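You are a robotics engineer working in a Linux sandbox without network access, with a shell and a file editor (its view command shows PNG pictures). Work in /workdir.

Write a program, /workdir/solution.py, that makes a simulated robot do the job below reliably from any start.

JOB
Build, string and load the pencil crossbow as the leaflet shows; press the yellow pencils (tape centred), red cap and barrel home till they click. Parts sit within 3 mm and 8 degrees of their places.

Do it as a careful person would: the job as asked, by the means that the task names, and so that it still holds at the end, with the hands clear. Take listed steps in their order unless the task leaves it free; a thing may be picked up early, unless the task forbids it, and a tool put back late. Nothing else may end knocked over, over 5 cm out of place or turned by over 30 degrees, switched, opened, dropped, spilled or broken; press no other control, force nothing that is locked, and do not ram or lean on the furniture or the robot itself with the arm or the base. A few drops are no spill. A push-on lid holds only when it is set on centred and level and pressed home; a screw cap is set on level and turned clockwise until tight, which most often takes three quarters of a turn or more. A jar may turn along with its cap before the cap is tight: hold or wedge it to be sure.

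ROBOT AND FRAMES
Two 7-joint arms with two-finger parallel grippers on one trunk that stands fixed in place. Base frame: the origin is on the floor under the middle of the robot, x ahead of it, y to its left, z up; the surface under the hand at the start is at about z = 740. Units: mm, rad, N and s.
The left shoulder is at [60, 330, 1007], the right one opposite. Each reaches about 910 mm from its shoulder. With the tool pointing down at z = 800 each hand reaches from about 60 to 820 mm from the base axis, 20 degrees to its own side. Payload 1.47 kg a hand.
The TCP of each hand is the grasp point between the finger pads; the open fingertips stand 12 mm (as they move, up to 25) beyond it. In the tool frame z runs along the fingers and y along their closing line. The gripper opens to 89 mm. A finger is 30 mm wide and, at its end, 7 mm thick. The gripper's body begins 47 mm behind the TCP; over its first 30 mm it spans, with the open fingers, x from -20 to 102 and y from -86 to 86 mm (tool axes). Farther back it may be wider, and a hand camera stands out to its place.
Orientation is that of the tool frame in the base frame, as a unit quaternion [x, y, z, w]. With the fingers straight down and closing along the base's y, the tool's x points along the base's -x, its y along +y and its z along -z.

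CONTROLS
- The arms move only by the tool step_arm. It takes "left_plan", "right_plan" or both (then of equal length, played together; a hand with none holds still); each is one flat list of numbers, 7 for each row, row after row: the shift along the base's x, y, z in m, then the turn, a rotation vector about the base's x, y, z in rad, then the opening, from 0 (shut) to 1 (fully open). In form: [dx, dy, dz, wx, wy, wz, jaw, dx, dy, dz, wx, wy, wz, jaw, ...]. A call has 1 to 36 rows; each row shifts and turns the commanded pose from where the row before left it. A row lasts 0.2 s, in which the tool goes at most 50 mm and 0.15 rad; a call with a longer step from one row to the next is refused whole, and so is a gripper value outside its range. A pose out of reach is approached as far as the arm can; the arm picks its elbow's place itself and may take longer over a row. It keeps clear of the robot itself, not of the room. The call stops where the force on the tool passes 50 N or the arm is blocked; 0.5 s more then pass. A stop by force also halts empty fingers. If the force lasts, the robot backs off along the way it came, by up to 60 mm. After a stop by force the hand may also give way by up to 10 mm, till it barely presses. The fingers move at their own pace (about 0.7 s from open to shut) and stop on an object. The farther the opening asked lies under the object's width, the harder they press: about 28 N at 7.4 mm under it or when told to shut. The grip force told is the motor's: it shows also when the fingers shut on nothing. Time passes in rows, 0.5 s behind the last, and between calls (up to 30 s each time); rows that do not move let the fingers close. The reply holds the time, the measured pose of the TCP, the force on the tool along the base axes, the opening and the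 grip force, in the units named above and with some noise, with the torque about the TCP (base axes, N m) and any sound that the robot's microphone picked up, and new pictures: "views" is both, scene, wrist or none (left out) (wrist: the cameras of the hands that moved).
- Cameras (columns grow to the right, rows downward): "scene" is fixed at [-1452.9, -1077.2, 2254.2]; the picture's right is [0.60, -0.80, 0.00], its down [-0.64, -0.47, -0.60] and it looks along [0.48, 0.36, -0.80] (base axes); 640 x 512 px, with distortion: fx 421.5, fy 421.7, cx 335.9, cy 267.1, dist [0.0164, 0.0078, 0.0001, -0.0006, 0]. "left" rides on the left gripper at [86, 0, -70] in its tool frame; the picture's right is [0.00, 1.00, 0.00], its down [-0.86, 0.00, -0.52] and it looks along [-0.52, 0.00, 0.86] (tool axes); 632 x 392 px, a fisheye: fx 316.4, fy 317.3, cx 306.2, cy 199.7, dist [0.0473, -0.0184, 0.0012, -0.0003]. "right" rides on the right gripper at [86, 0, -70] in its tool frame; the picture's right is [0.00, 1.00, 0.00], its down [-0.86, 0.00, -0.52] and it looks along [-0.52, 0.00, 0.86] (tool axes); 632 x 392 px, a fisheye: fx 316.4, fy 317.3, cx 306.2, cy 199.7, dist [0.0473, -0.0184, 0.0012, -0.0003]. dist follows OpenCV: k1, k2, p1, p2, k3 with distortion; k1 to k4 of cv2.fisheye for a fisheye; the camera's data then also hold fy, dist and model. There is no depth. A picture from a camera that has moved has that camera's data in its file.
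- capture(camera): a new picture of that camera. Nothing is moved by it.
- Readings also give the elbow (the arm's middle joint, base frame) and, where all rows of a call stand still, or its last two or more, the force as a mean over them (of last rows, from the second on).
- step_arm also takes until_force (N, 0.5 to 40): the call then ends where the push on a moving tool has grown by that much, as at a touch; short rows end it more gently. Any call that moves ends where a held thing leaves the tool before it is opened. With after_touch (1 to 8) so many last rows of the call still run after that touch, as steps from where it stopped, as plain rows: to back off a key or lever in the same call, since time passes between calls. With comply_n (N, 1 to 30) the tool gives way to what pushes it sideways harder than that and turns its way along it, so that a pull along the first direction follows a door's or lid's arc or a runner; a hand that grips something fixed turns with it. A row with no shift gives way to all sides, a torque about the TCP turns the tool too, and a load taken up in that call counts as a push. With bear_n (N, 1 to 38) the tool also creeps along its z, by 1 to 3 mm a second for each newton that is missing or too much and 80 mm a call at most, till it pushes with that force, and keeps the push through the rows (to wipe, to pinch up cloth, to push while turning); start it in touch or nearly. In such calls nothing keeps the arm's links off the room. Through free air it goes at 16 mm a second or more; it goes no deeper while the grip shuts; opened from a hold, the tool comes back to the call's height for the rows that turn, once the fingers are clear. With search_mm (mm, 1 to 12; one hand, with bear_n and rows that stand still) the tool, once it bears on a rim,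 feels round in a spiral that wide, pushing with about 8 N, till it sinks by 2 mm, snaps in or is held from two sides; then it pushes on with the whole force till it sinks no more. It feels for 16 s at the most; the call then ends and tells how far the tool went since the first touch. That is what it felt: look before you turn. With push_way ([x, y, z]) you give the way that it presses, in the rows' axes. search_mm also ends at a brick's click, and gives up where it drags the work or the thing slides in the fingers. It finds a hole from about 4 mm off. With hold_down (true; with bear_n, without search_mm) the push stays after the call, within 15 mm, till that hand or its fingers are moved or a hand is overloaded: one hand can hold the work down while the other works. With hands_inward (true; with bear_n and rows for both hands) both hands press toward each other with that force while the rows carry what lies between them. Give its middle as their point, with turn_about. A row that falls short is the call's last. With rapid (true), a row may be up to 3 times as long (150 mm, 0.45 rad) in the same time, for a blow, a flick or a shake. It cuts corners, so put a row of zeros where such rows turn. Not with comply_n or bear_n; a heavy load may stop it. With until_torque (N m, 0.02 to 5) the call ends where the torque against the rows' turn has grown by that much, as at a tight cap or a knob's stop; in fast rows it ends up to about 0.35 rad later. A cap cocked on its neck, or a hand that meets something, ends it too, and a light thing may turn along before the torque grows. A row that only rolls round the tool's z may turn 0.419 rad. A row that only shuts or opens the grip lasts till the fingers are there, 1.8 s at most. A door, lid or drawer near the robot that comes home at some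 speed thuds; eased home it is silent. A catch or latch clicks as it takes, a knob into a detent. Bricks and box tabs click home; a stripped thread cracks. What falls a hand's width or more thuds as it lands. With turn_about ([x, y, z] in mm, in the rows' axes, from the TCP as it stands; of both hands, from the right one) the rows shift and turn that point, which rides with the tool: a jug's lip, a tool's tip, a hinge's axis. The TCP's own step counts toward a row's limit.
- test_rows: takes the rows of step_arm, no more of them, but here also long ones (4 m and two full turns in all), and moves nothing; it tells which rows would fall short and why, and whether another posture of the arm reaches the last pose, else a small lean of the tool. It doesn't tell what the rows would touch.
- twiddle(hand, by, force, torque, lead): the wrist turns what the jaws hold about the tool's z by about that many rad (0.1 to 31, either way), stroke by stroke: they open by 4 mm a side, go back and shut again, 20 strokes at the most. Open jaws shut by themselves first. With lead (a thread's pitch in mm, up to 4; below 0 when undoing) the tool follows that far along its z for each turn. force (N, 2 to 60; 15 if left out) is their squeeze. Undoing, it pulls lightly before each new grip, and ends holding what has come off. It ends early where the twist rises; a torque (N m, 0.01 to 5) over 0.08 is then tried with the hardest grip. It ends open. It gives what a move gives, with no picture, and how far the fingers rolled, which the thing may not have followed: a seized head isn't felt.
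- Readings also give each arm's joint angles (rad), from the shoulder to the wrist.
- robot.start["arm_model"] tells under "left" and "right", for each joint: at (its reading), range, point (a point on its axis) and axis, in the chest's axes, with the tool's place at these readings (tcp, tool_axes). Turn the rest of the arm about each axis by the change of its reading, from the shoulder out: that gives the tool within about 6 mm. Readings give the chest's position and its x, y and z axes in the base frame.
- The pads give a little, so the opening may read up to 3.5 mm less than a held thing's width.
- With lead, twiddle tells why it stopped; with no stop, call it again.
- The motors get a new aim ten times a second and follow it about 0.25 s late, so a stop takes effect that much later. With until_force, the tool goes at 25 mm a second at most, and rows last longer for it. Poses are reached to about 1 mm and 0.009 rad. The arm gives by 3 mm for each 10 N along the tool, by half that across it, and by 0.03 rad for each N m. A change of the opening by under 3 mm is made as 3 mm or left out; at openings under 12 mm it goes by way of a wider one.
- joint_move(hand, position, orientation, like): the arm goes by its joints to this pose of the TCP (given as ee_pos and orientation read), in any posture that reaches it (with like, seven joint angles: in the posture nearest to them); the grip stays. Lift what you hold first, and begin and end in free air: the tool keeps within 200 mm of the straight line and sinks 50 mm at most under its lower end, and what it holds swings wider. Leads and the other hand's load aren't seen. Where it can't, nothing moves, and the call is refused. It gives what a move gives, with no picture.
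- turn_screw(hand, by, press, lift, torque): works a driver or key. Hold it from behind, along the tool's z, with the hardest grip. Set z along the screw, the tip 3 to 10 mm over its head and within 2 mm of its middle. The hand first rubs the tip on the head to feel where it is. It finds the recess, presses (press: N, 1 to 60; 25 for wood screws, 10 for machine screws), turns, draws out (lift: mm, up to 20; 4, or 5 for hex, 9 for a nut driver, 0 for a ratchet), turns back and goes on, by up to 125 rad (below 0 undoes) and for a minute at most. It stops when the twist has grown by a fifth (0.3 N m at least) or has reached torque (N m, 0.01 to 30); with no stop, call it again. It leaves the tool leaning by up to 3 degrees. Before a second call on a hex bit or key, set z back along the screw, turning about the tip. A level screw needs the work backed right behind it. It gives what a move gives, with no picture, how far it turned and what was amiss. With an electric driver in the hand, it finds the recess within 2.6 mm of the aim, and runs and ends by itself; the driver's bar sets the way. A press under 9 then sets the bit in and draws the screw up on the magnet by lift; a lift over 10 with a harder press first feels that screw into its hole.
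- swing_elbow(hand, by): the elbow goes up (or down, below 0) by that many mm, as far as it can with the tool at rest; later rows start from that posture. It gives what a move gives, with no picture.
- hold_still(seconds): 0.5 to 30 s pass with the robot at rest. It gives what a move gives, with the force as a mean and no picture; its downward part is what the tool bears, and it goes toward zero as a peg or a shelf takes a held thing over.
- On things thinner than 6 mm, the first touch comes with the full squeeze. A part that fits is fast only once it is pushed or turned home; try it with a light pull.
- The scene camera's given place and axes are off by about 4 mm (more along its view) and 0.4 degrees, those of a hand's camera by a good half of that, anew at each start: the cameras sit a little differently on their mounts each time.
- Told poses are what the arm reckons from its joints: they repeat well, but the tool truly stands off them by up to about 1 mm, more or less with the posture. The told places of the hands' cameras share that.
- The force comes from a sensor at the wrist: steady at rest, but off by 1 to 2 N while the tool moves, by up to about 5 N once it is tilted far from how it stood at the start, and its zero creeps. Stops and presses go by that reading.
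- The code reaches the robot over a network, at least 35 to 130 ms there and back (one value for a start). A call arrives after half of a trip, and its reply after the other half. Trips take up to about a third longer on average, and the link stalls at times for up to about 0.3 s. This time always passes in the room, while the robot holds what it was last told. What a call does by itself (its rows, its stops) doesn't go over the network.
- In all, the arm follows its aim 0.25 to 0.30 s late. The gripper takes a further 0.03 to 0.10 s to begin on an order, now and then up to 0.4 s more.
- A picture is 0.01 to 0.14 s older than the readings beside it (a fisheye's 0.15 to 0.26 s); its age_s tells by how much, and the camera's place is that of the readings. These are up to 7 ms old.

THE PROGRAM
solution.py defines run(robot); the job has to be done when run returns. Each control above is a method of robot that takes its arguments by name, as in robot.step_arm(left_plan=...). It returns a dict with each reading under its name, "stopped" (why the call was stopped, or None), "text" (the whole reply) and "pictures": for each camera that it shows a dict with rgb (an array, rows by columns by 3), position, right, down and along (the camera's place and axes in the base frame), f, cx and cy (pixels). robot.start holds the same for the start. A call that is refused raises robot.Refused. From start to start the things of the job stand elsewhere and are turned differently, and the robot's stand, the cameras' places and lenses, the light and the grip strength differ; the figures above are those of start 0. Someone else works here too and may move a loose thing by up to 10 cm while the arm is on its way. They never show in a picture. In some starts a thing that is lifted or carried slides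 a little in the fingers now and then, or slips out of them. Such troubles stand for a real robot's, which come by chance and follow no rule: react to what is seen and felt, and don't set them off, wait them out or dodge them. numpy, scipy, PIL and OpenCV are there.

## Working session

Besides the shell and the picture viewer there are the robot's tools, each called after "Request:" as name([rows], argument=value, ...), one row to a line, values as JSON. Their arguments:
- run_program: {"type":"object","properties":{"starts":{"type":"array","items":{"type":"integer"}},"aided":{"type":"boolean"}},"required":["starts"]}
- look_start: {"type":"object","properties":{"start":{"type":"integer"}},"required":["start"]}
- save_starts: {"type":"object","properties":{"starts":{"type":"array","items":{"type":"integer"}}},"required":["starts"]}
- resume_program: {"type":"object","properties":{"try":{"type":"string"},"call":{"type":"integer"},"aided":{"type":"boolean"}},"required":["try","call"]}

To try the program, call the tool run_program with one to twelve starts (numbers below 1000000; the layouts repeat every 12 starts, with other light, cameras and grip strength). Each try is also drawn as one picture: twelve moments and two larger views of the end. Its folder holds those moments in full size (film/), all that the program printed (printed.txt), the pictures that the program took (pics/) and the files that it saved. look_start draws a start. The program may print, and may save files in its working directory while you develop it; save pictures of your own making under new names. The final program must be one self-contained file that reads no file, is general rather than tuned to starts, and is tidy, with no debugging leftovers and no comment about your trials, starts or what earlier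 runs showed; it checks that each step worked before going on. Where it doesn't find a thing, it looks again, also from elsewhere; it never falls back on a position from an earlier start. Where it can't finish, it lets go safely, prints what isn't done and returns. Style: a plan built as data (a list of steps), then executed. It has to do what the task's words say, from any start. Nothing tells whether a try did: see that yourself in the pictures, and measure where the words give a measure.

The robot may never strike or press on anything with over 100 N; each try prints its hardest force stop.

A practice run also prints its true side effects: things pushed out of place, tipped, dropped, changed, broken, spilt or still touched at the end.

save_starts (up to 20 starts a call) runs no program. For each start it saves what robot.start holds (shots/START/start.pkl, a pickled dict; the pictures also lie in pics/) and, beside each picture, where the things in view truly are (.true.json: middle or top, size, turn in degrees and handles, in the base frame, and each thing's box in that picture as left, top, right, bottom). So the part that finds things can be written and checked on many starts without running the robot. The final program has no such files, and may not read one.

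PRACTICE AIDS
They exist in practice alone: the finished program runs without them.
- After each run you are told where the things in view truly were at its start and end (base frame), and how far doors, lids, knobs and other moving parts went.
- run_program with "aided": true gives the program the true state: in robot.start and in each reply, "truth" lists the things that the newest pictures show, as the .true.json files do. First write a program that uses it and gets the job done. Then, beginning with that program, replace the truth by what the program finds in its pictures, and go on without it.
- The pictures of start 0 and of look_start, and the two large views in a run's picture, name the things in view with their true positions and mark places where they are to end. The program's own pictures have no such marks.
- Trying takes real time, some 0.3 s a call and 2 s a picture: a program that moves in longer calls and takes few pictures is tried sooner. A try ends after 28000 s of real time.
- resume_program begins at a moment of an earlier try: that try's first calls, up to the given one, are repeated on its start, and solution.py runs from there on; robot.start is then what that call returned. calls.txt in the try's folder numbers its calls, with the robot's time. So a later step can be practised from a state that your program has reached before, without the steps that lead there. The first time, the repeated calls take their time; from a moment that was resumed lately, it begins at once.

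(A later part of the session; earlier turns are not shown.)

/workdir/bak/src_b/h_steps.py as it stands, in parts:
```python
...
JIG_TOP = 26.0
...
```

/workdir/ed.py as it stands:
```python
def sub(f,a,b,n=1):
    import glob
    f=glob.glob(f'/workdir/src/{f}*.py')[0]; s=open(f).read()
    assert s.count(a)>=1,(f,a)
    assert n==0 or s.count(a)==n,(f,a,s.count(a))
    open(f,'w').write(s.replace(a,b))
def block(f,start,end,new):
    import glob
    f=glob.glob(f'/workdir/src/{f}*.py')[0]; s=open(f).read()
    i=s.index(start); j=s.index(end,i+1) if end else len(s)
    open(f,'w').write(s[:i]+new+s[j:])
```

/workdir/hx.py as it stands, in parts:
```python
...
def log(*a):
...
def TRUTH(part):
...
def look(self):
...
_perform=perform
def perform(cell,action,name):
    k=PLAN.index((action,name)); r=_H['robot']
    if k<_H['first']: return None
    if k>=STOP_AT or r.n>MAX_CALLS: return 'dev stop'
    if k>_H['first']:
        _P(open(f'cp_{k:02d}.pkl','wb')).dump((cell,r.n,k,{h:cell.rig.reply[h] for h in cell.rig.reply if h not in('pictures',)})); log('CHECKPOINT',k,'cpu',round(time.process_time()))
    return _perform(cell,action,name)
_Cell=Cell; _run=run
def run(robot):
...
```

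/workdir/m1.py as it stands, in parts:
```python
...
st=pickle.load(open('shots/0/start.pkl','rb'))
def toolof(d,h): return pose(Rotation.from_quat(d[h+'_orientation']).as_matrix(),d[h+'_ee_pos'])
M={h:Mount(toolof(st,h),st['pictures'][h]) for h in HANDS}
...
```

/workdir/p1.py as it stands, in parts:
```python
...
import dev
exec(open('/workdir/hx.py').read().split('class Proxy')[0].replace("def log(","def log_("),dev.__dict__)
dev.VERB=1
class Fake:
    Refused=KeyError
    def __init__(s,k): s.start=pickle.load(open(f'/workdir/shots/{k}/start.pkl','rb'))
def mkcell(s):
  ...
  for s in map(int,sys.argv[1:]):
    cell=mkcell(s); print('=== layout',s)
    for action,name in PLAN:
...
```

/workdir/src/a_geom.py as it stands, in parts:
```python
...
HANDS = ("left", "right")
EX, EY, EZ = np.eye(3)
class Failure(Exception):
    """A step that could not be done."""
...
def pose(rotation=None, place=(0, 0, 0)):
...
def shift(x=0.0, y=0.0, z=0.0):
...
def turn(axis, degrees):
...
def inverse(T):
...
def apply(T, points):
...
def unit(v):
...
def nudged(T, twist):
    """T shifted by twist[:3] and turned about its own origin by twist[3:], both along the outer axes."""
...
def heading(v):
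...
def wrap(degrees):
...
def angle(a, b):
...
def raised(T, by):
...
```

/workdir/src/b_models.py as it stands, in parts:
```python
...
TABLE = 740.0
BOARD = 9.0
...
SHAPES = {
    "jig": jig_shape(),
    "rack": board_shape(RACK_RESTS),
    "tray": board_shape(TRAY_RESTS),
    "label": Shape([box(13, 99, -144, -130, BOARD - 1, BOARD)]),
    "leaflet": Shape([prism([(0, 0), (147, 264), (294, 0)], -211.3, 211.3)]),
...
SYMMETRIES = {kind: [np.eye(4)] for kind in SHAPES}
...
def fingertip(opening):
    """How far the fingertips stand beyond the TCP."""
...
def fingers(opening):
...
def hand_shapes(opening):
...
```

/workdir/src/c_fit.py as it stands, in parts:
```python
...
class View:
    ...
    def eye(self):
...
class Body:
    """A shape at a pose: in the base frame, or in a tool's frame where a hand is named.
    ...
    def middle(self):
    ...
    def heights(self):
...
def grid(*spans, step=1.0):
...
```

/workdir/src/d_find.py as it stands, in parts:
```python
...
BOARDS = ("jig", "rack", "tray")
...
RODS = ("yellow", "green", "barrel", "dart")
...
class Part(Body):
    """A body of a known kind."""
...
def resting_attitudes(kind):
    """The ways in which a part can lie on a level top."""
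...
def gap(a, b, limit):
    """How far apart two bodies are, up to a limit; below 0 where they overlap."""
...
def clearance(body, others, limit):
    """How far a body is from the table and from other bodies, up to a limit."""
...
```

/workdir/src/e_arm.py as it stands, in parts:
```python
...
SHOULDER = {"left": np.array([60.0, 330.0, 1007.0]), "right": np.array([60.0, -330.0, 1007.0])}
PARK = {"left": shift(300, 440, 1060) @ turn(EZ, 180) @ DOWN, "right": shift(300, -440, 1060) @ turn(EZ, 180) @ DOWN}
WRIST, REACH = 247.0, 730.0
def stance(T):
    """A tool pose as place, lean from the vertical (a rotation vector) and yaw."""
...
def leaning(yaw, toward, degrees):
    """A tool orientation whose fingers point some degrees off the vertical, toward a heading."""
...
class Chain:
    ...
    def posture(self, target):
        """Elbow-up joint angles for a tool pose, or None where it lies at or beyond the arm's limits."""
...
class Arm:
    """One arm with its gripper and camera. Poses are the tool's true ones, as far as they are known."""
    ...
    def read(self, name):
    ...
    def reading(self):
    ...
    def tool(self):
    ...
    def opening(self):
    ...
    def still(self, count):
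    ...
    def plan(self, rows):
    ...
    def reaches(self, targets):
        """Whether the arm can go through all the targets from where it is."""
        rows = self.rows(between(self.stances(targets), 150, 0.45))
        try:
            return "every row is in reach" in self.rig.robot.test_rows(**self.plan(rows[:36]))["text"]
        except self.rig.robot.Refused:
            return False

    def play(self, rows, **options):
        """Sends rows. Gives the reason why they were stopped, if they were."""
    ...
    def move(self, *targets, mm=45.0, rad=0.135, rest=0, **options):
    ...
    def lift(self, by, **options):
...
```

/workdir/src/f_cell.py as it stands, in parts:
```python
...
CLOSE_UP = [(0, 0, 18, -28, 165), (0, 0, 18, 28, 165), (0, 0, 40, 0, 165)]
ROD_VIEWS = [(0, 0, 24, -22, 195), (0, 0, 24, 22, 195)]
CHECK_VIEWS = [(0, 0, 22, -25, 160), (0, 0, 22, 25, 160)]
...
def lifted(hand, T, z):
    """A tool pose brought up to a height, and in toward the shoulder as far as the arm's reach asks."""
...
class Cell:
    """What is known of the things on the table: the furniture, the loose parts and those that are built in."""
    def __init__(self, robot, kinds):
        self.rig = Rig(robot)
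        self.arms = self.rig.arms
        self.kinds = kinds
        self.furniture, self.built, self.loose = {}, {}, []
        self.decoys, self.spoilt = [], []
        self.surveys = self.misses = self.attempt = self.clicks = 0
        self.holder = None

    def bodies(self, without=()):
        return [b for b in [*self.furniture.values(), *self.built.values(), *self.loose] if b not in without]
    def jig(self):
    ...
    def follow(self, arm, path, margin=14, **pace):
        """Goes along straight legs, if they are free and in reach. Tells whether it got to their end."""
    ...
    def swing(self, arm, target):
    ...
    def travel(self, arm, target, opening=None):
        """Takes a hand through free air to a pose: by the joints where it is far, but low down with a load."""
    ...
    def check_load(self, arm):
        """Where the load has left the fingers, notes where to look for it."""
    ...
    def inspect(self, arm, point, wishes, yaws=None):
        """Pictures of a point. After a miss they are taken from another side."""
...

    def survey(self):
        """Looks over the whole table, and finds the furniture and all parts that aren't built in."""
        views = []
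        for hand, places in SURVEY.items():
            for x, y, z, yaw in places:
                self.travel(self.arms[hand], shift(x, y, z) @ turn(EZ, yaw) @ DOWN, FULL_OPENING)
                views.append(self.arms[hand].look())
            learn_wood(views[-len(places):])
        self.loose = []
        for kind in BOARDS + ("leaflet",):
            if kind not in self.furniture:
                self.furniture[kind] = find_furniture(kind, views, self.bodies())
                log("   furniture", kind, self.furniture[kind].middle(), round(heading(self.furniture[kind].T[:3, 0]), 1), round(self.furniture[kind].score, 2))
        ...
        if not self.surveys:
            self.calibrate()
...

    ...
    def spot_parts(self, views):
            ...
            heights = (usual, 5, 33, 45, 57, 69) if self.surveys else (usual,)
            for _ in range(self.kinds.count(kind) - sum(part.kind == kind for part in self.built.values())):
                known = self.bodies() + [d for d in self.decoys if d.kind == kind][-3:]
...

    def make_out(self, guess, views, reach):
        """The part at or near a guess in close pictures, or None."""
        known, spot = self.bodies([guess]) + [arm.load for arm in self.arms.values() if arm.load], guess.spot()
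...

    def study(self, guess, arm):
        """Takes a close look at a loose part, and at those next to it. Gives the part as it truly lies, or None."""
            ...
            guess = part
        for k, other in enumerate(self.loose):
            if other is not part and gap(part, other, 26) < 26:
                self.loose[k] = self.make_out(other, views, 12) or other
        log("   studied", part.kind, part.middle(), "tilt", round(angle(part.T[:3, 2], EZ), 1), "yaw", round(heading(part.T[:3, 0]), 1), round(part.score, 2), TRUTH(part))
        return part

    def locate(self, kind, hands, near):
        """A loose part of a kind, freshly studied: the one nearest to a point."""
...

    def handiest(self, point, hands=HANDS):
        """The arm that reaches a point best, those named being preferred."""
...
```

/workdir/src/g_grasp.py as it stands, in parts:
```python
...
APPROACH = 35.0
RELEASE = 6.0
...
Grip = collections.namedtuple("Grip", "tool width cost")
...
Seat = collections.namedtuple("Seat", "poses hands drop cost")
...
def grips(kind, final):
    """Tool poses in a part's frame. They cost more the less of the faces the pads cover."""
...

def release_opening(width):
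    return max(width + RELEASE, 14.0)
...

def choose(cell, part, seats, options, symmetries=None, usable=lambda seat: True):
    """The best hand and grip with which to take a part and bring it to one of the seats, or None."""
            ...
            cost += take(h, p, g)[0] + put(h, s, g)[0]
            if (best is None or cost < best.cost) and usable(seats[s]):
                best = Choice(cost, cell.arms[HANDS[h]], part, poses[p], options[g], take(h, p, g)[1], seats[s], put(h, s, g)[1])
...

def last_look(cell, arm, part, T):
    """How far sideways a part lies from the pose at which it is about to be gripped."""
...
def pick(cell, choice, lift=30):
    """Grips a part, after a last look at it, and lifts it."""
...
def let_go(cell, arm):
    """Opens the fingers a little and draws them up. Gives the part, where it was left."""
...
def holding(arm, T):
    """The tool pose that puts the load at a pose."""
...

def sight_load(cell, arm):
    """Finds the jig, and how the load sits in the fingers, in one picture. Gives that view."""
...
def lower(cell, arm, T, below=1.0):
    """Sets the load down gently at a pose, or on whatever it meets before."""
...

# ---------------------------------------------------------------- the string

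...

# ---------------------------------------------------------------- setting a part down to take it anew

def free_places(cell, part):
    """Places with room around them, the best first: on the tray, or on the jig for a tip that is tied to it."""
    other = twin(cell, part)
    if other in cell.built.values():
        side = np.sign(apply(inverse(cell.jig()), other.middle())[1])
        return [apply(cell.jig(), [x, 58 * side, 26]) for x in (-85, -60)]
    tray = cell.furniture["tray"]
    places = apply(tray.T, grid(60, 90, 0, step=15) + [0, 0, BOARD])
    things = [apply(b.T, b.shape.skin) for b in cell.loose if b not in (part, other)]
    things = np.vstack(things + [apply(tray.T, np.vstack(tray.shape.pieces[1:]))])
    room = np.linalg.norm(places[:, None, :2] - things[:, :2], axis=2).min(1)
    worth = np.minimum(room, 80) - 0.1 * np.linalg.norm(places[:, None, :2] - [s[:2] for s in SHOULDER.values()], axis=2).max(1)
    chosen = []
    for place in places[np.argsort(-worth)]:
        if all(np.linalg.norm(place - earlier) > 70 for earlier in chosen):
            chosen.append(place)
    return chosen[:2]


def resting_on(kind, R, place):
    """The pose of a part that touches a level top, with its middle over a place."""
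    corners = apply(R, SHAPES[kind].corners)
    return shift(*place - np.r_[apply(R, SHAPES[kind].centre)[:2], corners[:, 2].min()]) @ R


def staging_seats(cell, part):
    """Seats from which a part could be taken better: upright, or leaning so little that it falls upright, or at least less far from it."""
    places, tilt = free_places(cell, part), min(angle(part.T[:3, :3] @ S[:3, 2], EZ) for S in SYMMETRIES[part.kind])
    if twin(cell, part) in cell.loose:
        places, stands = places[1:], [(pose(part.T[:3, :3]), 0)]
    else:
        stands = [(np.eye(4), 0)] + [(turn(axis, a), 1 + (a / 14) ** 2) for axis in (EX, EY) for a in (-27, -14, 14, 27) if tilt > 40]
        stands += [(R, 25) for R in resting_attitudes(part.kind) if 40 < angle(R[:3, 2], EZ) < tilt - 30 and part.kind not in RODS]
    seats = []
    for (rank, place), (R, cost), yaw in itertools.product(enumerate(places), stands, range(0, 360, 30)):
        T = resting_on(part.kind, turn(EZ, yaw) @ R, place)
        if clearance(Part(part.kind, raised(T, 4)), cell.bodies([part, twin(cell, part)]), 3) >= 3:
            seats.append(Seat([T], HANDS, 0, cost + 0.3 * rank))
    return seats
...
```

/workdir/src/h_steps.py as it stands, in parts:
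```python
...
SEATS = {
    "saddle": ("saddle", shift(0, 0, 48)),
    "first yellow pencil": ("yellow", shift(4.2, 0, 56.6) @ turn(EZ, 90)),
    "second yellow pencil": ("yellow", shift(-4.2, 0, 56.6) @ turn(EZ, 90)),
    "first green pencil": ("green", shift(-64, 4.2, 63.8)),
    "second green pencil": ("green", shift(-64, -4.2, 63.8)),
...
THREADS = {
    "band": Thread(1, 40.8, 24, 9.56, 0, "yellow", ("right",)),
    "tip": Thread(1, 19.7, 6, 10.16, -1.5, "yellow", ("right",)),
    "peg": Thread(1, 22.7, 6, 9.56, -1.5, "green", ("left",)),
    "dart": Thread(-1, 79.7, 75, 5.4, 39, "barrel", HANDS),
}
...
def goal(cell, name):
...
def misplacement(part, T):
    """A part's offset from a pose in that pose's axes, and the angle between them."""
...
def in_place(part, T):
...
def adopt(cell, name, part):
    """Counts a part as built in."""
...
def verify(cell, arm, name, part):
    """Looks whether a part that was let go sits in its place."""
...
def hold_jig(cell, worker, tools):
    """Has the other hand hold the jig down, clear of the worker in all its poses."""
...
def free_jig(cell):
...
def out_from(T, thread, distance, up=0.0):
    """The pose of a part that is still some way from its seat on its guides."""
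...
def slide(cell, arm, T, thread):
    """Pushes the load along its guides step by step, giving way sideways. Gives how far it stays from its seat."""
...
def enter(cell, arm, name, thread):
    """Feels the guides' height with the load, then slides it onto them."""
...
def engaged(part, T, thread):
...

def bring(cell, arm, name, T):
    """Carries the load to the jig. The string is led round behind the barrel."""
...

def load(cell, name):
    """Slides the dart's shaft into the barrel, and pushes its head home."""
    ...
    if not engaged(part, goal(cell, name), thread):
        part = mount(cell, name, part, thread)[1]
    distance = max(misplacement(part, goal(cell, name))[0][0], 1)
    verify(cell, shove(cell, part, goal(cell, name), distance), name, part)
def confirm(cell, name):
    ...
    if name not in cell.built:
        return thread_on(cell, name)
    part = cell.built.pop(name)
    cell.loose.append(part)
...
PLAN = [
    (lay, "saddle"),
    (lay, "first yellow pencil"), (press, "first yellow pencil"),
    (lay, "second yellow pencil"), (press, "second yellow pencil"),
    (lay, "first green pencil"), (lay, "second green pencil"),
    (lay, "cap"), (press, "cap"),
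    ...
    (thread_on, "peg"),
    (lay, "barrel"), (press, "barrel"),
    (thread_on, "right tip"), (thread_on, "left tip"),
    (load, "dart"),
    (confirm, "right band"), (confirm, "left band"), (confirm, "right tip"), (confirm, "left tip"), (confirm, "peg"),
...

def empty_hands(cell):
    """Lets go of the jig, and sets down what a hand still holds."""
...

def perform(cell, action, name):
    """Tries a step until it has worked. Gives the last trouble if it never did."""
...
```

```bash
cd /workdir && cat > t.py <<'EOF'
from ed import *
block('g','# ---------------------------------------------------------------- the string',None,'''# ---------------------------------------------------------------- setting a part down to take it anew

def free_places(cell, part):
    """Two places on the tray with room around them, the better first."""
    tray = cell.furniture["tray"]
    places = apply(tray.T, grid(60, 90, 0, step=15) + [0, 0, BOARD])
    things = [apply(b.T, b.shape.skin) for b in cell.loose if b is not part]
    things = np.vstack(things + [apply(tray.T, np.vstack(tray.shape.pieces[1:]))])
    room = np.linalg.norm(places[:, None, :2] - things[:, :2], axis=2).min(1)
    stretch = np.linalg.norm(places[:, None, :2] - [s[:2] for s in SHOULDER.values()], axis=2).max(1)
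    places = places[np.argsort(0.1 * stretch - np.minimum(room, 80))]
    return [places[0], next(place for place in places if np.linalg.norm(place - places[0]) > 70)]


def resting_on(kind, R, place):
    """The pose of a part that touches a level top, with its middle over a place."""
    R = pose(R[:3, :3])
    return shift(*place - np.r_[apply(R, SHAPES[kind].centre)[:2], apply(R, SHAPES[kind].corners)[:, 2].min()]) @ R


def staging_seats(cell, part):
    """Seats from which a part could be taken better: upright, about to fall upright, or at least nearer to upright."""
    tilt = min(angle(part.T[:3, :3] @ S[:3, 2], EZ) for S in SYMMETRIES[part.kind])
    stands = [(np.eye(4), 0)] + [(turn(axis, a), 1 + (a / 14) ** 2) for axis in (EX, EY) for a in (-27, -14, 14, 27) if tilt > 40]
    stands += [(R, 25) for R in resting_attitudes(part.kind) if 40 < angle(R[:3, 2], EZ) < tilt - 30 and part.kind not in RODS]
    seats = []
    for (rank, place), (R, cost), yaw in itertools.product(enumerate(free_places(cell, part)), stands, range(0, 360, 30)):
        T = resting_on(part.kind, turn(EZ, yaw) @ R, place)
        if clearance(Part(part.kind, raised(T, 4)), cell.bodies([part]), 3) >= 3:
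            seats.append(Seat([T], HANDS, 0, cost + 0.3 * rank))
    return seats


def set_down(cell, arm, T):
    cell.travel(arm, holding(arm, raised(T, 20)))
    lower(cell, arm, T, 3)
    return let_go(cell, arm)


def restage(cell, part, seat):
    """Moves a part to where it can be taken for its seat."""
    @functools.lru_cache(None)
    def leads_on(index):
        T = seats[index].poses[0]
        if seats[index].cost > 20:
            return True
        foot = np.r_[apply(T, part.shape.centre)[:2], Part(part.kind, T).heights()[0]]
        staged = Part(part.kind, resting_on(part.kind, turn(EZ, heading(T[:3, 0])), foot))
        cell.loose[cell.loose.index(part)] = staged
        onward = choose(cell, staged, [seat], grips(part.kind, True))
        cell.loose[cell.loose.index(staged)] = part
        return onward is not None and onward.cost < 5

    seats = staging_seats(cell, part)
    choice = choose(cell, part, seats, grips(part.kind, False), usable=leads_on)
    if choice is None:
        cell.misses += 1
        raise Failure(f"the {part.kind} can't be gripped as it lies")
    pick(cell, choice)
    return set_down(cell, choice.arm, choice.seat.poses[0])


def fetch(cell, part, seat):
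    """Takes a loose part with a grip that suits its seat, setting it down on the way if need be."""
    for attempt in range(5):
        choice = choose(cell, part, [seat], grips(part.kind, True))
        if choice and (choice.cost < 6 + 2 * attempt or part.kind == "tip"):
            pick(cell, choice)
            return choice
        if part.kind == "tip":
            break
        part = cell.locate(part.kind, seat.hands, restage(cell, part, seat).middle())
    raise Failure(f"no grip on the {part.kind} suits its seat")


# ---------------------------------------------------------------- the tips and their string
#
# A string that is pinched against a tip's side ends up wound round the bow. So a tip is only taken for building in
# where it stands with the string running straight out between the fingers.

RING = np.array([-5.45, 0, 18.8])
STRING = 150.0  # from ring to ring when it is straight but not stretched
HANG = 170.0  # from the ring of a held tip down to the foot of the one that hangs from it
WAITING = np.array([-105, -58, JIG_TOP])  # where the second tip stands on the jig


def twin(cell, part):
    other = next((other for other in cell.bodies([part]) if other.kind == "tip"), None)
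    if other is None:
        raise Failure("the other tip was not found")
    return other


def upright(part):
    return angle(part.T[:3, 2], EZ) < 20


def ring_at(R, point):
    """The pose of a tip whose ring is at a point."""
    return pose(R[:3, :3], point - R[:3, :3] @ RING)


def string_way(part, other):
    """The heading of the straight line to the other tip, counted from a tip's mouth."""
    return heading(apply(inverse(part.T) @ other.T, RING) - RING)


def arc(centre, bearings, slope, length):
    """Points round a centre, from bearing to bearing, at a slope above it."""
    legs = [np.linspace(a, a + wrap(b - a), 2 + int(abs(wrap(b - a)) / 25)) for a, b in zip(bearings, bearings[1:])]
    return [centre + apply(turn(EZ, b) @ turn(EY, -slope), [length, 0, 0]) for b in np.concatenate(legs)]


def carry_slowly(cell, arm, poses):
    """Carries the load through poses along straight legs, so that the string is led."""
    path = [lifted(arm.hand, holding(arm, T), 0) for T in poses[:-1]] + [holding(arm, poses[-1])]
    if not cell.follow(arm, path, 5, mm=14, rad=0.09):
        turned = lifted(arm.hand, pose(path[0][:3, :3], arm.tool()[:3, 3]), arm.tool()[2, 3] + 20)
        joints = arm.chain.posture(turned)
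        if joints is None or not arm.swing(turned, joints) or not cell.follow(arm, path, 2, mm=14, rad=0.09):
            raise Failure("the string can't be led that way")


def lead(cell, arm, bearings, slope, T):
    """Leads the held tip round the mounted one to a pose, facing it, with the string straight and above the work."""
    anchor = apply(twin(cell, arm.load).T, RING)
    bearings = [heading(apply(arm.tool() @ arm.load.T, RING) - anchor)] + [heading(cell.jig()[:3, 0]) + b for b in bearings]
    carry_slowly(cell, arm, [ring_at(turn(EZ, heading(anchor - p)), p) for p in arc(anchor, bearings, slope, STRING - 3)] + [T])


def stand_twin(cell, arm, R, place):
    """Lets the loose tip hang from the held one, which rights it and frees its string, and stands it on a place."""
    other, held = twin(cell, arm.load), arm.tool() @ arm.load.T
    ring, high = apply(other.T, RING), TABLE + 95 + HANG
    rising = [np.r_[apply(held, RING)[:2], max(ring[2] + 75, held[2, 3] + 25)], ring + 120 * EZ, np.r_[ring[:2], high]]
    other.T = ring_at(np.eye(4), np.r_[ring[:2], TABLE + 25])
    carry_slowly(cell, arm, [ring_at(held, point) for point in rising] + [lifted_load(arm, ring_at(R, np.r_[place[:2], high]))])
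    other.T = ring_at(np.eye(4), place + 25.5 * EZ)
    arm.play(arm.still(12))
    arm.move(holding(arm, ring_at(R, place + (HANG - 25) * EZ)), mm=6, rest=2)
    cell.check_load(arm)
    return other


def lifted_load(arm, T):
    return lifted(arm.hand, holding(arm, T), 0) @ arm.load.T


def comb(cell, arm):
    """Stands the loose tip on the tray, and lays the held one down behind its shut end."""
    R, place = arm.tool() @ arm.load.T, apply(cell.furniture["tray"].T, [0, 0, BOARD])
    other, yaw, views = stand_twin(cell, arm, R, place), stance(arm.tool())[6], []
    for bearings in ((yaw - 60, yaw - 60), (yaw - 60, yaw + 60)):
        carry_slowly(cell, arm, [ring_at(R, point) for point in arc(apply(other.T, RING), bearings, 62, 120)])
        views.append(arm.look())
    found = cell.make_out(other, views, 45) or other
    log("   stood", found.middle() - place, round(angle(found.T[:3, 2], EZ)), round(heading(found.T[:3, 0])), round(found.score, 2), TRUTH(found))
    other.T, behind = found.T, heading(found.T[:3, 0]) + 172
    ring = apply(other.T, RING)
    T = resting_on("tip", R, np.r_[arc(ring, (behind, behind), 0, 95)[0][:2], place[2]])
    points = arc(ring, (yaw + 60, behind), 62, 125) + arc(ring, (behind, behind), 35, 122)
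    carry_slowly(cell, arm, [ring_at(R, point) for point in points] + [raised(T, 20)])
    lower(cell, arm, T, 3)
    let_go(cell, arm)
    cell.combed = other.middle()


def waiting_pose(cell, part):
    """The second tip's pose on the jig, facing the mounted one."""
    place = apply(cell.jig(), WAITING)
    return resting_on("tip", turn(EZ, heading(apply(twin(cell, part).T, RING) - place)), place)


def set_waiting(cell, arm):
    """Stands the second tip on the jig, having drawn the string off the shut end of the first."""
    T = waiting_pose(cell, arm.load)
    lead(cell, arm, (190, 166), 30, raised(T, 15))
    lower(cell, arm, T, 3)
    cell.combed = let_go(cell, arm).middle()


def take_by_pin(cell, part, other):
    """Takes an upright tip so that it can be turned with its string passing under the fingertips."""
    grasp = shift(RING[0], 0, 14) @ turn(EZ, string_way(part, other))
    leans = [(0, 0)] + [(toward, 10) for toward in range(0, 360, 60)]
    options = [Grip(grasp @ leaning(yaw, *lean) @ shift(z=-fingertip(6)), 6.2, abs(np.sin(np.radians(yaw))))
               for yaw in range(0, 360, 15) for lean in leans]
    choice = choose(cell, part, [Seat([waiting_pose(cell, part)], HANDS, 0, 0)], options)
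    if choice:
        pick(cell, choice, 55)
    return choice and choice.arm


def take_anyhow(cell, parts):
    """Takes whichever of the loose tips is the easier to hold over the tray as it lies."""
    place = apply(cell.furniture["tray"].T, [0, 0, BOARD + 25])
    choices = [choose(cell, part, [Seat([resting_on("tip", part.T, place)], HANDS, 0, 0)], grips("tip", False)) for part in parts]
    choice = min(filter(None, choices), key=lambda c: c.cost, default=None)
    if choice is None:
        cell.misses += 1
        raise Failure("neither tip can be gripped as it lies")
    pick(cell, choice)
    return choice.arm
''')
sub('g','usable=lambda seat: True','usable=lambda index: True')
sub('g','usable(seats[s])','usable(s)')
sub('f','''        self.holder = None

    def bodies''','''        self.holder = self.combed = None

    def bodies''')
block('h','def bring(','def load(','''def stations(cell, name):
    """The poses of a part resting on its guides, before their ends, and where the hand leaves it."""
    thread = THREADS[SEATS[name][0]]
    return [out_from(goal(cell, name), thread, *at) for at in ((thread.rest, thread.rise), (thread.entry + 4, 0), (max(thread.stop, 0), 0))]


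def mount(cell, name, part, bring):
    """Takes a loose part, has it brought to the jig, and slides it onto its guides. Gives the arm that did it, and the part."""
    thread, poses = THREADS[part.kind], stations(cell, name)
    arm = fetch(cell, part, Seat(poses, thread.hands, 0, 0)).arm
    bring(arm, raised(poses[0], 9))
    if thread.sign > 0:
        hold_jig(cell, arm, [holding(arm, T) for T in [raised(poses[2], APPROACH)] + poses[1:]])
    enter(cell, arm, name, thread)
    part = let_go(cell, arm)
    free_jig(cell)
    return arm, part


def grip_on_guides(cell, name, part):
    """Grips a sleeve where it sits on its pencils, and has the jig held."""
    thread, T = THREADS[part.kind], goal(cell, name)
    part.T = out_from(T, thread, -misplacement(part, T)[0][0])
    poses = [part.T] + stations(cell, name)[1:]
    choice = choose(cell, part, [Seat(poses, thread.hands, 0, 0)], grips(part.kind, True), [np.eye(4)])
    if choice is None:
        raise Failure(f"the {name} can't be gripped where it sits")
    pick(cell, choice, lift=0)
    try:
        hold_jig(cell, choice.arm, [U @ choice.grip.tool for U in [raised(T, APPROACH)] + poses])
    except Failure:
        let_go(cell, choice.arm)
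        raise
    return choice.arm


def seated(cell, name, part):
    """Whether a sleeve is on its pencils. If so, it is slid into its place and counted as built in."""
    T, thread = goal(cell, name), THREADS[part.kind]
    if in_place(part, T):
        adopt(cell, name, part)
    elif engaged(part, T, thread):
        short = misplacement(part, T)[0][0] < 0
        arm = grip_on_guides(cell, name, part)
        slide(cell, arm, T, thread) if short else arm.move(holding(arm, T), mm=1, until_force=8)
        part = let_go(cell, arm)
        free_jig(cell)
        verify(cell, arm, name, part)
    return name in cell.built


def thread_on(cell, name):
    """Slides a band or the peg onto its pair of pencils while the other hand holds the jig."""
    kind = SEATS[name][0]
    part = cell.locate(kind, THREADS[kind].hands, goal(cell, name)[:3, 3])
    if not seated(cell, name, part):
        arm, part = mount(cell, name, part, lambda arm, T: cell.travel(arm, holding(arm, T)))
        verify(cell, arm, name, part)


def ready(cell, part, way):
    """Whether a tip stands where it was left, with its string leaving it that way."""
    left_there = cell.combed is not None and np.linalg.norm(part.middle() - cell.combed) < 15
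    return left_there and upright(part) and abs(wrap(string_way(part, twin(cell, part)) - way)) < 28


def first_tip(cell, name):
    """Slides one tip onto the bow, and leaves the other standing on the jig."""
    def bring(arm, T):
        stand_twin(cell, arm, T, apply(cell.jig(), WAITING))
        carry_slowly(cell, arm, [pose(T[:3, :3], apply(cell.jig(), [-40, -95, 125])), T])

    for _ in range(4):
        part = cell.locate("tip", HANDS, goal(cell, name)[:3, 3] if cell.combed is None else cell.combed)
        if seated(cell, name, part):
            return
        other = cell.locate("tip", HANDS, part.middle(), besides=part)
        if ready(cell, part, 172):
            cell.combed = None
            arm, part = mount(cell, name, part, bring)
            return verify(cell, arm, name, part)
        comb(cell, take_anyhow(cell, [part, other]))
    raise Failure("the tips did not come to stand with their string straight")


def take_off(cell, name):
    """Draws a tip off the bow again."""
    part = cell.built.pop(name)
    cell.loose.append(part)
    arm = grip_on_guides(cell, name, part)
    arm.move(holding(arm, stations(cell, name)[1]), mm=2, until_force=15)
    arm.lift(APPROACH, until_force=6)
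    free_jig(cell)
    cell.combed = None
    empty_hands(cell)


def second_tip(cell, name):
    """Turns the waiting tip to face the first, and slides it onto the bow. Where it has fallen, the stringing begins anew."""
    for _ in range(4):
        if "right tip" not in cell.built:
            first_tip(cell, "right tip")
        part = cell.locate("tip", HANDS, goal(cell, name)[:3, 3])
        if seated(cell, name, part):
            return
        if ready(cell, part, 0):
            cell.combed = None
            arm, part = mount(cell, name, part, lambda arm, T: lead(cell, arm, (97,), 22, T))
            return verify(cell, arm, name, part)
        arm = upright(part) and take_by_pin(cell, part, twin(cell, part))
        set_waiting(cell, arm) if arm else take_off(cell, "right tip")
    raise Failure("the second tip did not come to face the first")


''')
sub('h','''        part = mount(cell, name, part, thread)[1]
''','''        part = mount(cell, name, part, lambda arm, T: cell.travel(arm, holding(arm, T)))[1]
''')
sub('h','''    (thread_on, "right tip"), (thread_on, "left tip"),
''','''    (first_tip, "right tip"), (second_tip, "left tip"),
''')
sub('h','''        return thread_on(cell, name)
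''','''        return next(action for action, part in PLAN if part == name)(cell, name)
''')
block('h','def empty_hands(','def perform(','')
block('h','def ready(','def ready(' if False else 'def first_tip(','''def ready(cell, part, way):
    """Whether a tip stands where it was left, with its string leaving it that way."""
    left_there = cell.combed is not None and np.linalg.norm(part.middle() - cell.combed) < 15
    return left_there and upright(part) and abs(wrap(string_way(part, twin(cell, part)) - way)) < 28


''')
sub('h','''def perform(''','''def put_away(cell, arm):
    """Sets the load down where it can be taken again."""
    if arm.load.kind == "tip":
        return comb(cell, arm) if twin(cell, arm.load) in cell.loose else set_waiting(cell, arm)
    R = arm.tool() @ arm.load.T
    poses = [resting_on(arm.load.kind, turn(EZ, yaw) @ R, place) for place in free_places(cell, arm.load)
             for yaw in (0, 45, -45, 90, -90, 135, -135, 180)]
    poses = [T for T in poses if arm.chain.posture(holding(arm, T)) is not None] or poses
    set_down(cell, arm, max(poses, key=lambda T: round(cell.room(arm, holding(arm, raised(T, 6)), arm.width + RELEASE, 5, arm.load))))


def empty_hands(cell):
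    """Lets go of the jig, and sets down what a hand still holds: at worst, on whatever is under it."""
    free_jig(cell)
    for arm in cell.arms.values():
        try:
            cell.check_load(arm)
            if arm.load:
                arm.lift(25, until_force=6)
                put_away(cell, arm)
        except Failure:
            if arm.load:
                arm.move(raised(arm.tool(), TABLE + fingertip(arm.width) - arm.tool()[2, 3]), mm=4, until_force=2)
                let_go(cell, arm)


def perform(''')
block('f','    def locate(','    def handiest(','''    def locate(self, kind, hands, near, besides=None):
        """A loose part of a kind, freshly studied: the one nearest to a point."""
        for _ in range(7):
            guesses = [part for part in self.loose if part.kind == kind and part is not besides]
            if not guesses:
                self.survey(besides)
                continue
            guess = min(guesses, key=lambda part: np.linalg.norm(part.middle() - near))
            part = self.study(guess, self.handiest(guess.middle(), hands))
            if part:
                return part
        raise Failure(f"no {kind} was found")

''')
sub('f','''    def survey(self):
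        """Looks over the whole table, and finds the furniture and all parts that aren't built in."""''','''    def survey(self, keep=None):
        """Looks over the whole table, and finds the furniture and all parts that aren't built in, but for one that is kept."""''')
sub('f','''        self.loose = []
        for kind in BOARDS + ("leaflet",):''','''        self.loose = [keep] if keep else []
        for kind in BOARDS + ("leaflet",):''')
sub('f','''sum(part.kind == kind for part in self.built.values())):''','''sum(part.kind == kind for part in self.bodies())):''')
sub('f','''        for k, other in enumerate(self.loose):
            if other is not part and gap(part, other, 26) < 26:
                self.loose[k] = self.make_out(other, views, 12) or other
''','''        for other in self.loose:
            if other is not part and gap(part, other, 26) < 26:
                seen = self.make_out(other, views, 12) or other
                other.T, other.score = seen.T, seen.score
''')
EOF
python t.py && python mk.py && grep -n "def \|^class" src/h_steps.py | wc -l
```

```text
35
```

```bash
cd /workdir && cat > t.py <<'EOF'
from ed import *
sub('g','''    other.T = ring_at(np.eye(4), np.r_[ring[:2], TABLE + 25])
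    carry_slowly(cell, arm, [ring_at(held, point) for point in rising] + [lifted_load(arm, ring_at(R, np.r_[place[:2], high]))])
''','''    above = lifted(arm.hand, holding(arm, ring_at(R, np.r_[place[:2], high])), 0) @ arm.load.T
    carry_slowly(cell, arm, [ring_at(held, point) for point in rising] + [above])
''')
block('g','def lifted_load(','def comb(','')
sub('g','''WAITING = np.array([-105, -58, JIG_TOP])  # where the second tip stands on the jig
''','''LANDING, WAITING = (-78, -58, JIG_TOP), (-105, -58, JIG_TOP)  # where the second tip stands on the jig, at first and turned
''')
sub('h','''stand_twin(cell, arm, T, apply(cell.jig(), WAITING))''','''stand_twin(cell, arm, T, apply(cell.jig(), LANDING))''')
EOF
python t.py && cat > dry.py <<'EOF'
"""dry.py [-v] [from=K] S... : kinematic dry run of the plan, perception patched out"""
from p1 import *
import traceback, copy
args=sys.argv[1:]; dev.VERB='-v' in args
FROM=int(([a[5:] for a in args if a.startswith('from=')] or [14])[0]); SEED=int(([a[5:] for a in args if a.startswith('seed=')] or [0])[0]); RESET='reset' in args
G=dev.__dict__
class Refused(Exception): pass
class Robot:
    Refused=Refused
    def __init__(s,k):
        s.start=pickle.load(open(f'/workdir/shots/{k}/start.pkl','rb')); s.rep={k:v for k,v in s.start.items() if k!='pictures'}; s.n=0; s.warn=[]
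    def put(s,h,T,jaw=None):
        s.rep=dict(s.rep); a=s.cell.arms[h]; q=a.chain.posture(T)
        s.rep[h+'_ee_pos']=T[:3,3]; s.rep[h+'_orientation']=Rotation.from_matrix(T[:3,:3]).as_quat()
        if q is not None: s.rep[h+'_joint angles']=q
        if jaw is not None: s.rep[h+'_opening']=jaw*89 if jaw else s.width
    def walk(s,h,plan):
        T=s.cell.arms[h].reading(); out=[]
        for r in np.reshape(plan,(-1,7)): T=nudged(T,np.r_[r[:3]*1000,r[3:6]]); out.append(T)
        return out,r[6]
    def hard(s,h,Ts):
        a=s.cell.arms[h]; last=a.joints()[6]
        for T in Ts:
            w=apply(T,[0,0,-WRIST])-SHOULDER[h]
            if np.linalg.norm(w)>REACH+8: return 'far'
            q=a.chain.posture(T)
            if q is not None:
                if abs(q[6]-last)>3.5: return 'wrist'
                last=q[6]
    def step_arm(s,until_force=None,bear_n=None,hold_down=None,push_way=None,**kw):
        s.n+=1; (k,plan),=kw.items(); h=k[:-5]; Ts,jaw=s.walk(h,plan); stop=None
        names=[f.name for f in traceback.extract_stack()]
        if until_force and names[-4] in('hold_jig','press') and np.linalg.norm(plan[:3])<0.0011: Ts=Ts[:5]; stop='touch'
        if until_force and names[-4]=='press' and until_force>10: s.cell.rig.clicks+=1
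        if s.hard(h,Ts): s.warn.append((s.hard(h,Ts),names[-6:-3]))
        s.put(h,Ts[-1],jaw); s.rep['stopped']=stop; return s.rep
    def test_rows(s,**kw):
        s.n+=1; (k,plan),=kw.items(); h=k[:-5]; why=s.hard(h,s.walk(h,plan)[0])
        if why: log('   # short',why)
        return {'text':'short' if why else 'every row is in reach'}
    def joint_move(s,hand,position,like,orientation):
        s.n+=1; s.put(hand,pose(Rotation.from_quat(orientation).as_matrix(),position)); s.rep['stopped']=None; return s.rep
Arm.look=lambda s:None
def study(s,guess,arm):
    s.inspect(arm,guess.middle(),ROD_VIEWS if guess.kind in RODS else CLOSE_UP); guess.score=.8; return guess
Cell.study=study; Cell.make_out=lambda s,g,v,r:g; Cell.survey=lambda s,keep=None:None
G['last_look']=lambda *a:np.zeros(3); G['sight_load']=lambda *a:None
_pick=pick
def pk(cell,choice,*a,**k):
    cell.rig.robot.width=choice.grip.width; cell.rig.robot.picks.append(f'{choice.arm.hand[0]}{choice.cost:.1f}'); _pick(cell,choice,*a,**k)
G['pick']=pk
_st=stand_twin
def st(cell,arm,R,place):
    o=_st(cell,arm,R,place); o.T=ring_at(turn(EZ,rng.uniform(0,360)),apply(o.T,RING)+np.r_[rng.normal(0,7,2),0])
    if RESET and place[2]>760 and not hasattr(cell,'once'): cell.once=1; o.T=resting_on('tip',turn(EX,90),place)
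    return o
G['stand_twin']=st
def ent(cell,arm,name,thread):
    for T in stations(cell,name): arm.move(holding(arm,T))
G['enter']=ent
def ver(cell,arm,name,part):
    cell.inspect(arm,goal(cell,name)[:3,3],ROD_VIEWS if part.kind in('yellow','green') else CHECK_VIEWS); part.T=goal(cell,name); adopt(cell,name,part)
G['verify']=ver
_free=Cell.free
def fr(s,arm,poses,margin):
    ok=_free(s,arm,poses,margin)
    if not ok and margin<6:
        r=[s.room(arm,T,arm.opening(),margin,arm.load) for T in poses]; k=int(np.argmin(r)); T=poses[k]
        who=[(b.kind,i) for b in s.bodies() for i,m in enumerate([Body(sh,T) for sh in hand_shapes(arm.opening())]+[Body(arm.load.shape,T@arm.load.T)]) if gap(m,b,margin)<margin]
        print('      not free',k,'of',len(poses),round(r[k],1),who,apply(inverse(s.jig()),T[:3,3]),[f.name for f in traceback.extract_stack()][-5:-3])
    return ok
Cell.free=fr
def lg(*a):
    if dev.VERB or a[0]=='FAILURE': print(*a)
G['log']=log=lg; G['WHERE']=lambda:'>'.join(f.name for f in traceback.extract_tb(sys.exc_info()[2])[1:])
G['TRUTH']=lambda p:''
for s in [int(a) for a in args if a.isdigit()]:
    rng=np.random.default_rng(s+100*SEED); t0=time.time()
    cell=mkcell(s); r=Robot(s); r.cell=cell; r.picks=[]; r.width=0; cell.rig.robot=r; cell.surveys=1
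    for a in cell.arms.values(): r.put(a.hand,PARK[a.hand]); cell.rig.reply=r.rep
    for k,(action,name) in enumerate(PLAN):
        if k<FROM:
            if action is not press:
                part=next(p for p in cell.loose if p.kind==SEATS[name][0]); part.T=goal(cell,name); adopt(cell,name,part)
            continue
        tr=perform(cell,action,name)
        if tr: print('STOPPED',name,tr); break
    print('== layout',s,'calls',r.n,'picks',' '.join(r.picks),'warn',r.warn,'t',round(time.time()-t0))
EOF
export OMP_NUM_THREADS=1; (python dry.py 0 1 2 3 4 5 > v/d1.txt 2>&1 &  python dry.py 6 7 8 9 10 11 > v/d2.txt 2>&1; wait); cat v/d1.txt v/d2.txt | cut -c1-250 | head -80
```

```text
== layout 0 calls 247 picks l1.0 r1.7 r1.0 r1.9 l0.6 warn [] t 4
== layout 1 calls 229 picks r1.0 r2.1 r0.7 r1.9 l0.3 warn [] t 3
== layout 2 calls 228 picks r0.6 r1.9 l1.2 r1.9 r0.3 warn [] t 3
== layout 3 calls 228 picks r0.5 r1.1 l0.5 r2.6 l0.3 warn [] t 3
== layout 4 calls 247 picks r0.7 r1.0 r1.2 r1.9 l0.3 warn [] t 5
      not free 2 of 35 -2.2 [('barrel', 3)] [110.79   1.38 102.59] ['st', 'stand_twin']
      not free 1 of 34 -1.3 [('barrel', 3)] [110.79   1.38 105.37] ['st', 'stand_twin']
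FAILURE the string can't be led that way first_tip>comb>st>stand_twin>carry_slowly
== layout 5 calls 230 picks r1.7 r1.2 l1.3 r3.3 l1.0 warn [] t 4
== layout 6 calls 233 picks l0.3 r2.0 l1.0 r1.9 l0.3 warn [] t 4
== layout 7 calls 231 picks r1.1 r1.8 l1.4 r1.9 l0.4 warn [] t 6
== layout 8 calls 230 picks r0.6 r2.2 r0.3 r1.9 r0.3 warn [] t 4
== layout 9 calls 237 picks r0.7 r1.1 r0.2 r1.9 l0.3 warn [] t 3
== layout 10 calls 238 picks r0.8 r0.9 r1.3 r1.9 l0.3 warn [] t 3
== layout 11 calls 240 picks l0.6 r1.5 r1.0 r1.9 r0.3 warn [] t 3
```

```bash
cd /workdir && cat > t.py <<'EOF'
from ed import *
sub('g','''    rising = [np.r_[apply(held, RING)[:2], max(ring[2] + 75, held[2, 3] + 25)], ring + 120 * EZ, np.r_[ring[:2], high]]
''','''    rising = [np.r_[apply(held, RING)[:2], max(ring[2] + 75, held[2, 3] + 25)], ring + 120 * EZ, np.r_[ring[:2], high]]
    rising += 20 * unit((place - ring) * [1, 1, 0])
''')
sub('g','cell.follow(arm, path, 5, mm=14','cell.follow(arm, path, 4, mm=14')
block('h','def first_tip(','def take_off(','''def straighten(cell, name):
    """Gets a tip to stand with its string running straight from its shut end. Gives that tip, or one that is on the bow."""
    for _ in range(4):
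        part = cell.locate("tip", HANDS, goal(cell, name)[:3, 3] if cell.combed is None else cell.combed)
        if engaged(part, goal(cell, name), THREADS["tip"]):
            return part
        other = cell.locate("tip", HANDS, part.middle(), besides=part)
        if ready(cell, part, 172):
            return part
        comb(cell, take_anyhow(cell, [part, other]))
    raise Failure("the tips did not come to stand with their string straight")


def first_tip(cell, name):
    """Slides one tip onto the bow, and leaves the other standing on the jig."""
    def bring(arm, T):
        stand_twin(cell, arm, T, apply(cell.jig(), LANDING))
        carry_slowly(cell, arm, [pose(T[:3, :3], apply(cell.jig(), [-40, -95, 125])), T])

    part, cell.combed = straighten(cell, name), None
    if not seated(cell, name, part):
        arm, part = mount(cell, name, part, bring)
        verify(cell, arm, name, part)


''')
sub('h','''    (lay, "barrel"), (press, "barrel"),
''','''    (straighten, "right tip"),
    (lay, "barrel"), (press, "barrel"),
''')
sub('h','''next(action for action, part in PLAN if part == name)(cell, name)''','''{"right tip": first_tip, "left tip": second_tip}.get(name, thread_on)(cell, name)''')
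EOF
python t.py && sed -i 's/if action is not press:/if action not in (press,straighten):/; s/or \[14\]/or [12]/' dry.py && python - <<'EOF'
s=open('/workdir/hx.py').read()
s=s.replace("""    return _perform(cell,action,name)
""","""    global ATTEMPTS
    ATTEMPTS=3 if 'tip' in name or action is confirm else 4
    if action is confirm and name not in cell.built: return None
    t=_perform(cell,action,name)
    if t and 'tip' in name: log('GAVE UP',name); print('GAVE UP',name); return None
    return t
""")
open('/workdir/hx.py','w').write(s)
EOF
export OMP_NUM_THREADS=1; (python dry.py 0 1 2 3 4 5 seed=1 reset > v/d1.txt 2>&1 &  python dry.py 6 7 8 9 10 11 5 seed=2 from=0 > v/d2.txt 2>&1; wait); cat v/d1.txt v/d2.txt | cut -c1-250 | head -80
```

```text
== layout 0 calls 408 picks l0.7 l1.8 r1.1 r0.3 r1.2 l1.5 r1.9 l0.6 warn [] t 7
== layout 1 calls 386 picks r1.0 l1.9 r0.9 r0.3 r1.0 l1.4 r1.9 l0.3 warn [] t 5
== layout 2 calls 392 picks r0.6 l1.9 r1.6 r0.3 r0.8 l1.4 r1.9 r0.3 warn [] t 5
== layout 3 calls 391 picks r0.5 l1.8 r1.8 r0.3 r1.8 l0.9 r2.6 l0.3 warn [] t 5
== layout 4 calls 408 picks r0.7 l1.9 r1.0 r0.3 r1.3 r0.4 r1.9 l0.3 warn [] t 7
== layout 5 calls 388 picks r1.6 l2.0 r1.8 r0.3 r1.0 l1.2 r3.3 l1.0 warn [] t 6
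== layout 6 calls 631 picks l2.0 l0.1 l2.3 l0.2 l2.4 r1.3 r1.0 r1.0 l2.0 l0.3 l1.9 r1.0 l1.1 r1.9 l0.3 warn [] t 13
== layout 7 calls 618 picks r1.2 l0.2 l2.4 l0.1 l2.3 l1.5 r1.8 r1.0 l1.4 r1.1 l1.8 r1.8 l0.4 r1.9 l0.4 warn [] t 15
== layout 8 calls 610 picks r2.3 l0.1 l2.3 l0.2 l2.4 r1.7 r1.0 r1.0 l1.1 r0.6 l1.9 r1.1 l0.4 r1.9 r0.3 warn [] t 14
== layout 9 calls 628 picks l1.2 l0.1 l2.4 l0.1 l2.3 r1.7 r1.0 r1.0 l0.6 r0.7 l1.8 r1.8 r0.9 r1.9 l0.3 warn [] t 11
== layout 10 calls 648 picks l1.2 l0.1 l2.3 l0.2 l2.4 r2.2 r1.0 r1.2 r0.7 l1.9 r0.8 l1.9 r1.5 l0.3 r1.9 l0.3 warn [] t 12
FAILURE the left hand found no way to its aim thread_on>mount>fetch>pk>pick>travel
FAILURE the left hand found no way to its aim thread_on>mount>fetch>pk>pick>travel
FAILURE the left hand found no way to its aim thread_on>mount>fetch>pk>pick>travel
FAILURE the left hand found no way to its aim thread_on>mount>fetch>pk>pick>travel
FAILURE the left hand found no way to its aim thread_on>mount>fetch>pk>pick>travel
FAILURE the left hand found no way to its aim thread_on>mount>fetch>pk>pick>travel
FAILURE the left hand found no way to its aim thread_on>mount>fetch>pk>pick>travel
STOPPED peg the left hand found no way to its aim
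== layout 11 calls 375 picks l1.1 l0.1 l2.3 l0.2 l2.4 r2.8 r0.9 r2.8 l1.3 l1.3 l1.3 l1.3 l1.3 l1.3 l1.3 warn [] t 13
== layout 5 calls 672 picks r3.5 l0.1 l2.3 l0.2 l2.4 r1.6 r1.0 r1.6 r13.8 r1.4 l2.2 r1.6 l2.0 r0.9 l1.5 r3.3 l1.0 warn [] t 13
```

```bash
cd /workdir && export OMP_NUM_THREADS=1; (python dry.py 0 1 2 3 4 seed=2 from=0 > v/d1.txt 2>&1 &  python dry.py 11 from=0 -v > v/d2.txt 2>&1; wait); cat v/d1.txt | cut -c1-250; grep -A14 "STEP thread_on peg 0" v/d2.txt | cut -c1-250; python dry.py 5 2 from=0 -v | grep -A8 "STEP thread_on peg 0" | cut -c1-250
```

```text
== layout 0 calls 628 picks r1.1 l0.2 l2.4 l0.1 l2.3 r2.9 r1.6 r1.0 l0.9 l0.7 l1.8 r1.6 l1.5 r1.9 l0.6 warn [] t 14
== layout 1 calls 610 picks r1.2 l0.1 l2.3 l0.2 l2.4 r1.2 r3.4 r1.0 l1.2 r1.0 l1.9 r1.1 l0.3 r1.9 l0.3 warn [] t 12
== layout 2 calls 671 picks r1.1 l0.2 l2.4 l0.2 l2.4 r1.3 r1.0 r0.8 r13.8 r1.4 l1.8 r0.6 l1.9 r2.2 l0.0 r1.9 r0.3 warn [] t 12
== layout 3 calls 630 picks r1.2 l0.2 l2.4 l0.1 l2.3 r1.2 r1.1 r1.5 l1.3 r0.5 l1.8 r1.4 r1.4 r2.6 l0.3 warn [] t 12
== layout 4 calls 638 picks r2.3 l0.1 l2.3 l0.2 l2.4 r1.8 r1.0 r1.2 l1.2 r0.7 l1.9 r1.9 l1.4 r1.9 l0.3 warn [] t 13
STEP thread_on peg 0 0.0
   choose peg 4226 713 23 5 left cost 1.31 w 21.7 open 32.7 drop 0.0 tip [ 0.  0. -4.] lean 0>0 yaw 175>-90 seatcost 0.0
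   no direct way [ 300.  440. 1060.    0.    0.   -0.  180.] [ 327.81 -307.9   811.79    0.     -0.      0.    174.6 ]
FAILURE the left hand found no way to its aim thread_on>mount>fetch>pk>pick>travel
STEP thread_on peg 1 0.0
   choose peg 4226 713 23 5 left cost 1.31 w 21.7 open 32.7 drop 0.0 tip [ 0.  0. -4.] lean 0>0 yaw 175>-90 seatcost 0.0
   no direct way [ 300.  440. 1060.    0.    0.   -0.  180.] [ 327.81 -307.9   811.79    0.     -0.      0.    174.6 ]
FAILURE the left hand found no way to its aim thread_on>mount>fetch>pk>pick>travel
STEP thread_on peg 2 0.0
   choose peg 4226 713 23 5 left cost 1.31 w 21.7 open 32.7 drop 0.0 tip [ 0.  0. -4.] lean 0>0 yaw 175>-90 seatcost 0.0
   no direct way [ 300.  440. 1060.    0.    0.   -0.  180.] [ 327.81 -307.9   811.79    0.     -0.      0.    174.6 ]
FAILURE the left hand found no way to its aim thread_on>mount>fetch>pk>pick>travel
STEP thread_on peg 3 0.0
   choose peg 4226 713 23 5 left cost 1.31 w 21.7 open 32.7 drop 0.0 tip [ 0.  0. -4.] lean 0>0 yaw 175>-90 seatcost 0.0
   no direct way [ 300.  440. 1060.    0.    0.   -0.  180.] [ 327.81 -307.9   811.79    0.     -0.      0.    174.6 ]
STEP thread_on peg 0 0.0
   choose peg 4226 0 0 0 None
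   choose peg 4226 723 38 2 left cost 1.66 w 21.7 open 32.7 drop 0.0 tip [ 0.  0. -4.] lean 0>0 yaw 60>91 seatcost 0.0
   choose peg 8286 2238 48 2 right cost 13.84 w 71.9 open 82.9 drop 0.0 tip [-8.25 -0.24  0.84] lean 56>33 yaw -90>-30 seatcost 4.7
   picked [ 0.  0.  0.  0. -0. -0.] opening 71.9 width 71.9 force [0. 0. 0.]
   lowered [ 0.    1.36 -2.67 -0.    0.   -0.  ] None
   choose peg 4226 0 0 0 None
   choose peg 4226 723 38 2 left cost 1.66 w 21.7 open 32.7 drop 0.0 tip [ 0.  0. -4.] lean 0>0 yaw 60>91 seatcost 0.0
   choose peg 8286 48287 1 1 right cost 1.36 w 71.9 open 82.9 drop 0.0 tip [-8.25  1.81  5.49] lean 12>15 yaw 150>150 seatcost 0.0
--
STEP thread_on peg 0 0.0
   choose peg 4226 0 0 0 None
   choose peg 4226 739 15 1 left cost 1.25 w 21.7 open 32.7 drop 0.0 tip [ 0.  0. -4.] lean 0>0 yaw 150>88 seatcost 0.0
   choose peg 8286 4144 41 2 right cost 13.75 w 71.9 open 82.9 drop 0.0 tip [-8.25  1.06  0.09] lean 56>33 yaw 63>60 seatcost 4.7
   picked [ 0.  0.  0. -0. -0. -0.] opening 71.9 width 71.9 force [0. 0. 0.]
   lowered [ 0.    1.36 -2.67  0.   -0.    0.  ] None
   choose peg 4226 726 726 0 None
   choose peg 4226 739 15 1 left cost 1.25 w 21.7 open 32.7 drop 0.0 tip [ 0.  0. -4.] lean 0>0 yaw 150>88 seatcost 0.0
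   choose peg 8286 75680 1 1 right cost 1.36 w 71.9 open 82.9 drop 0.0 tip [-8.25  1.81  5.49] lean 12>15 yaw -120>-120 seatcost 0.0
```

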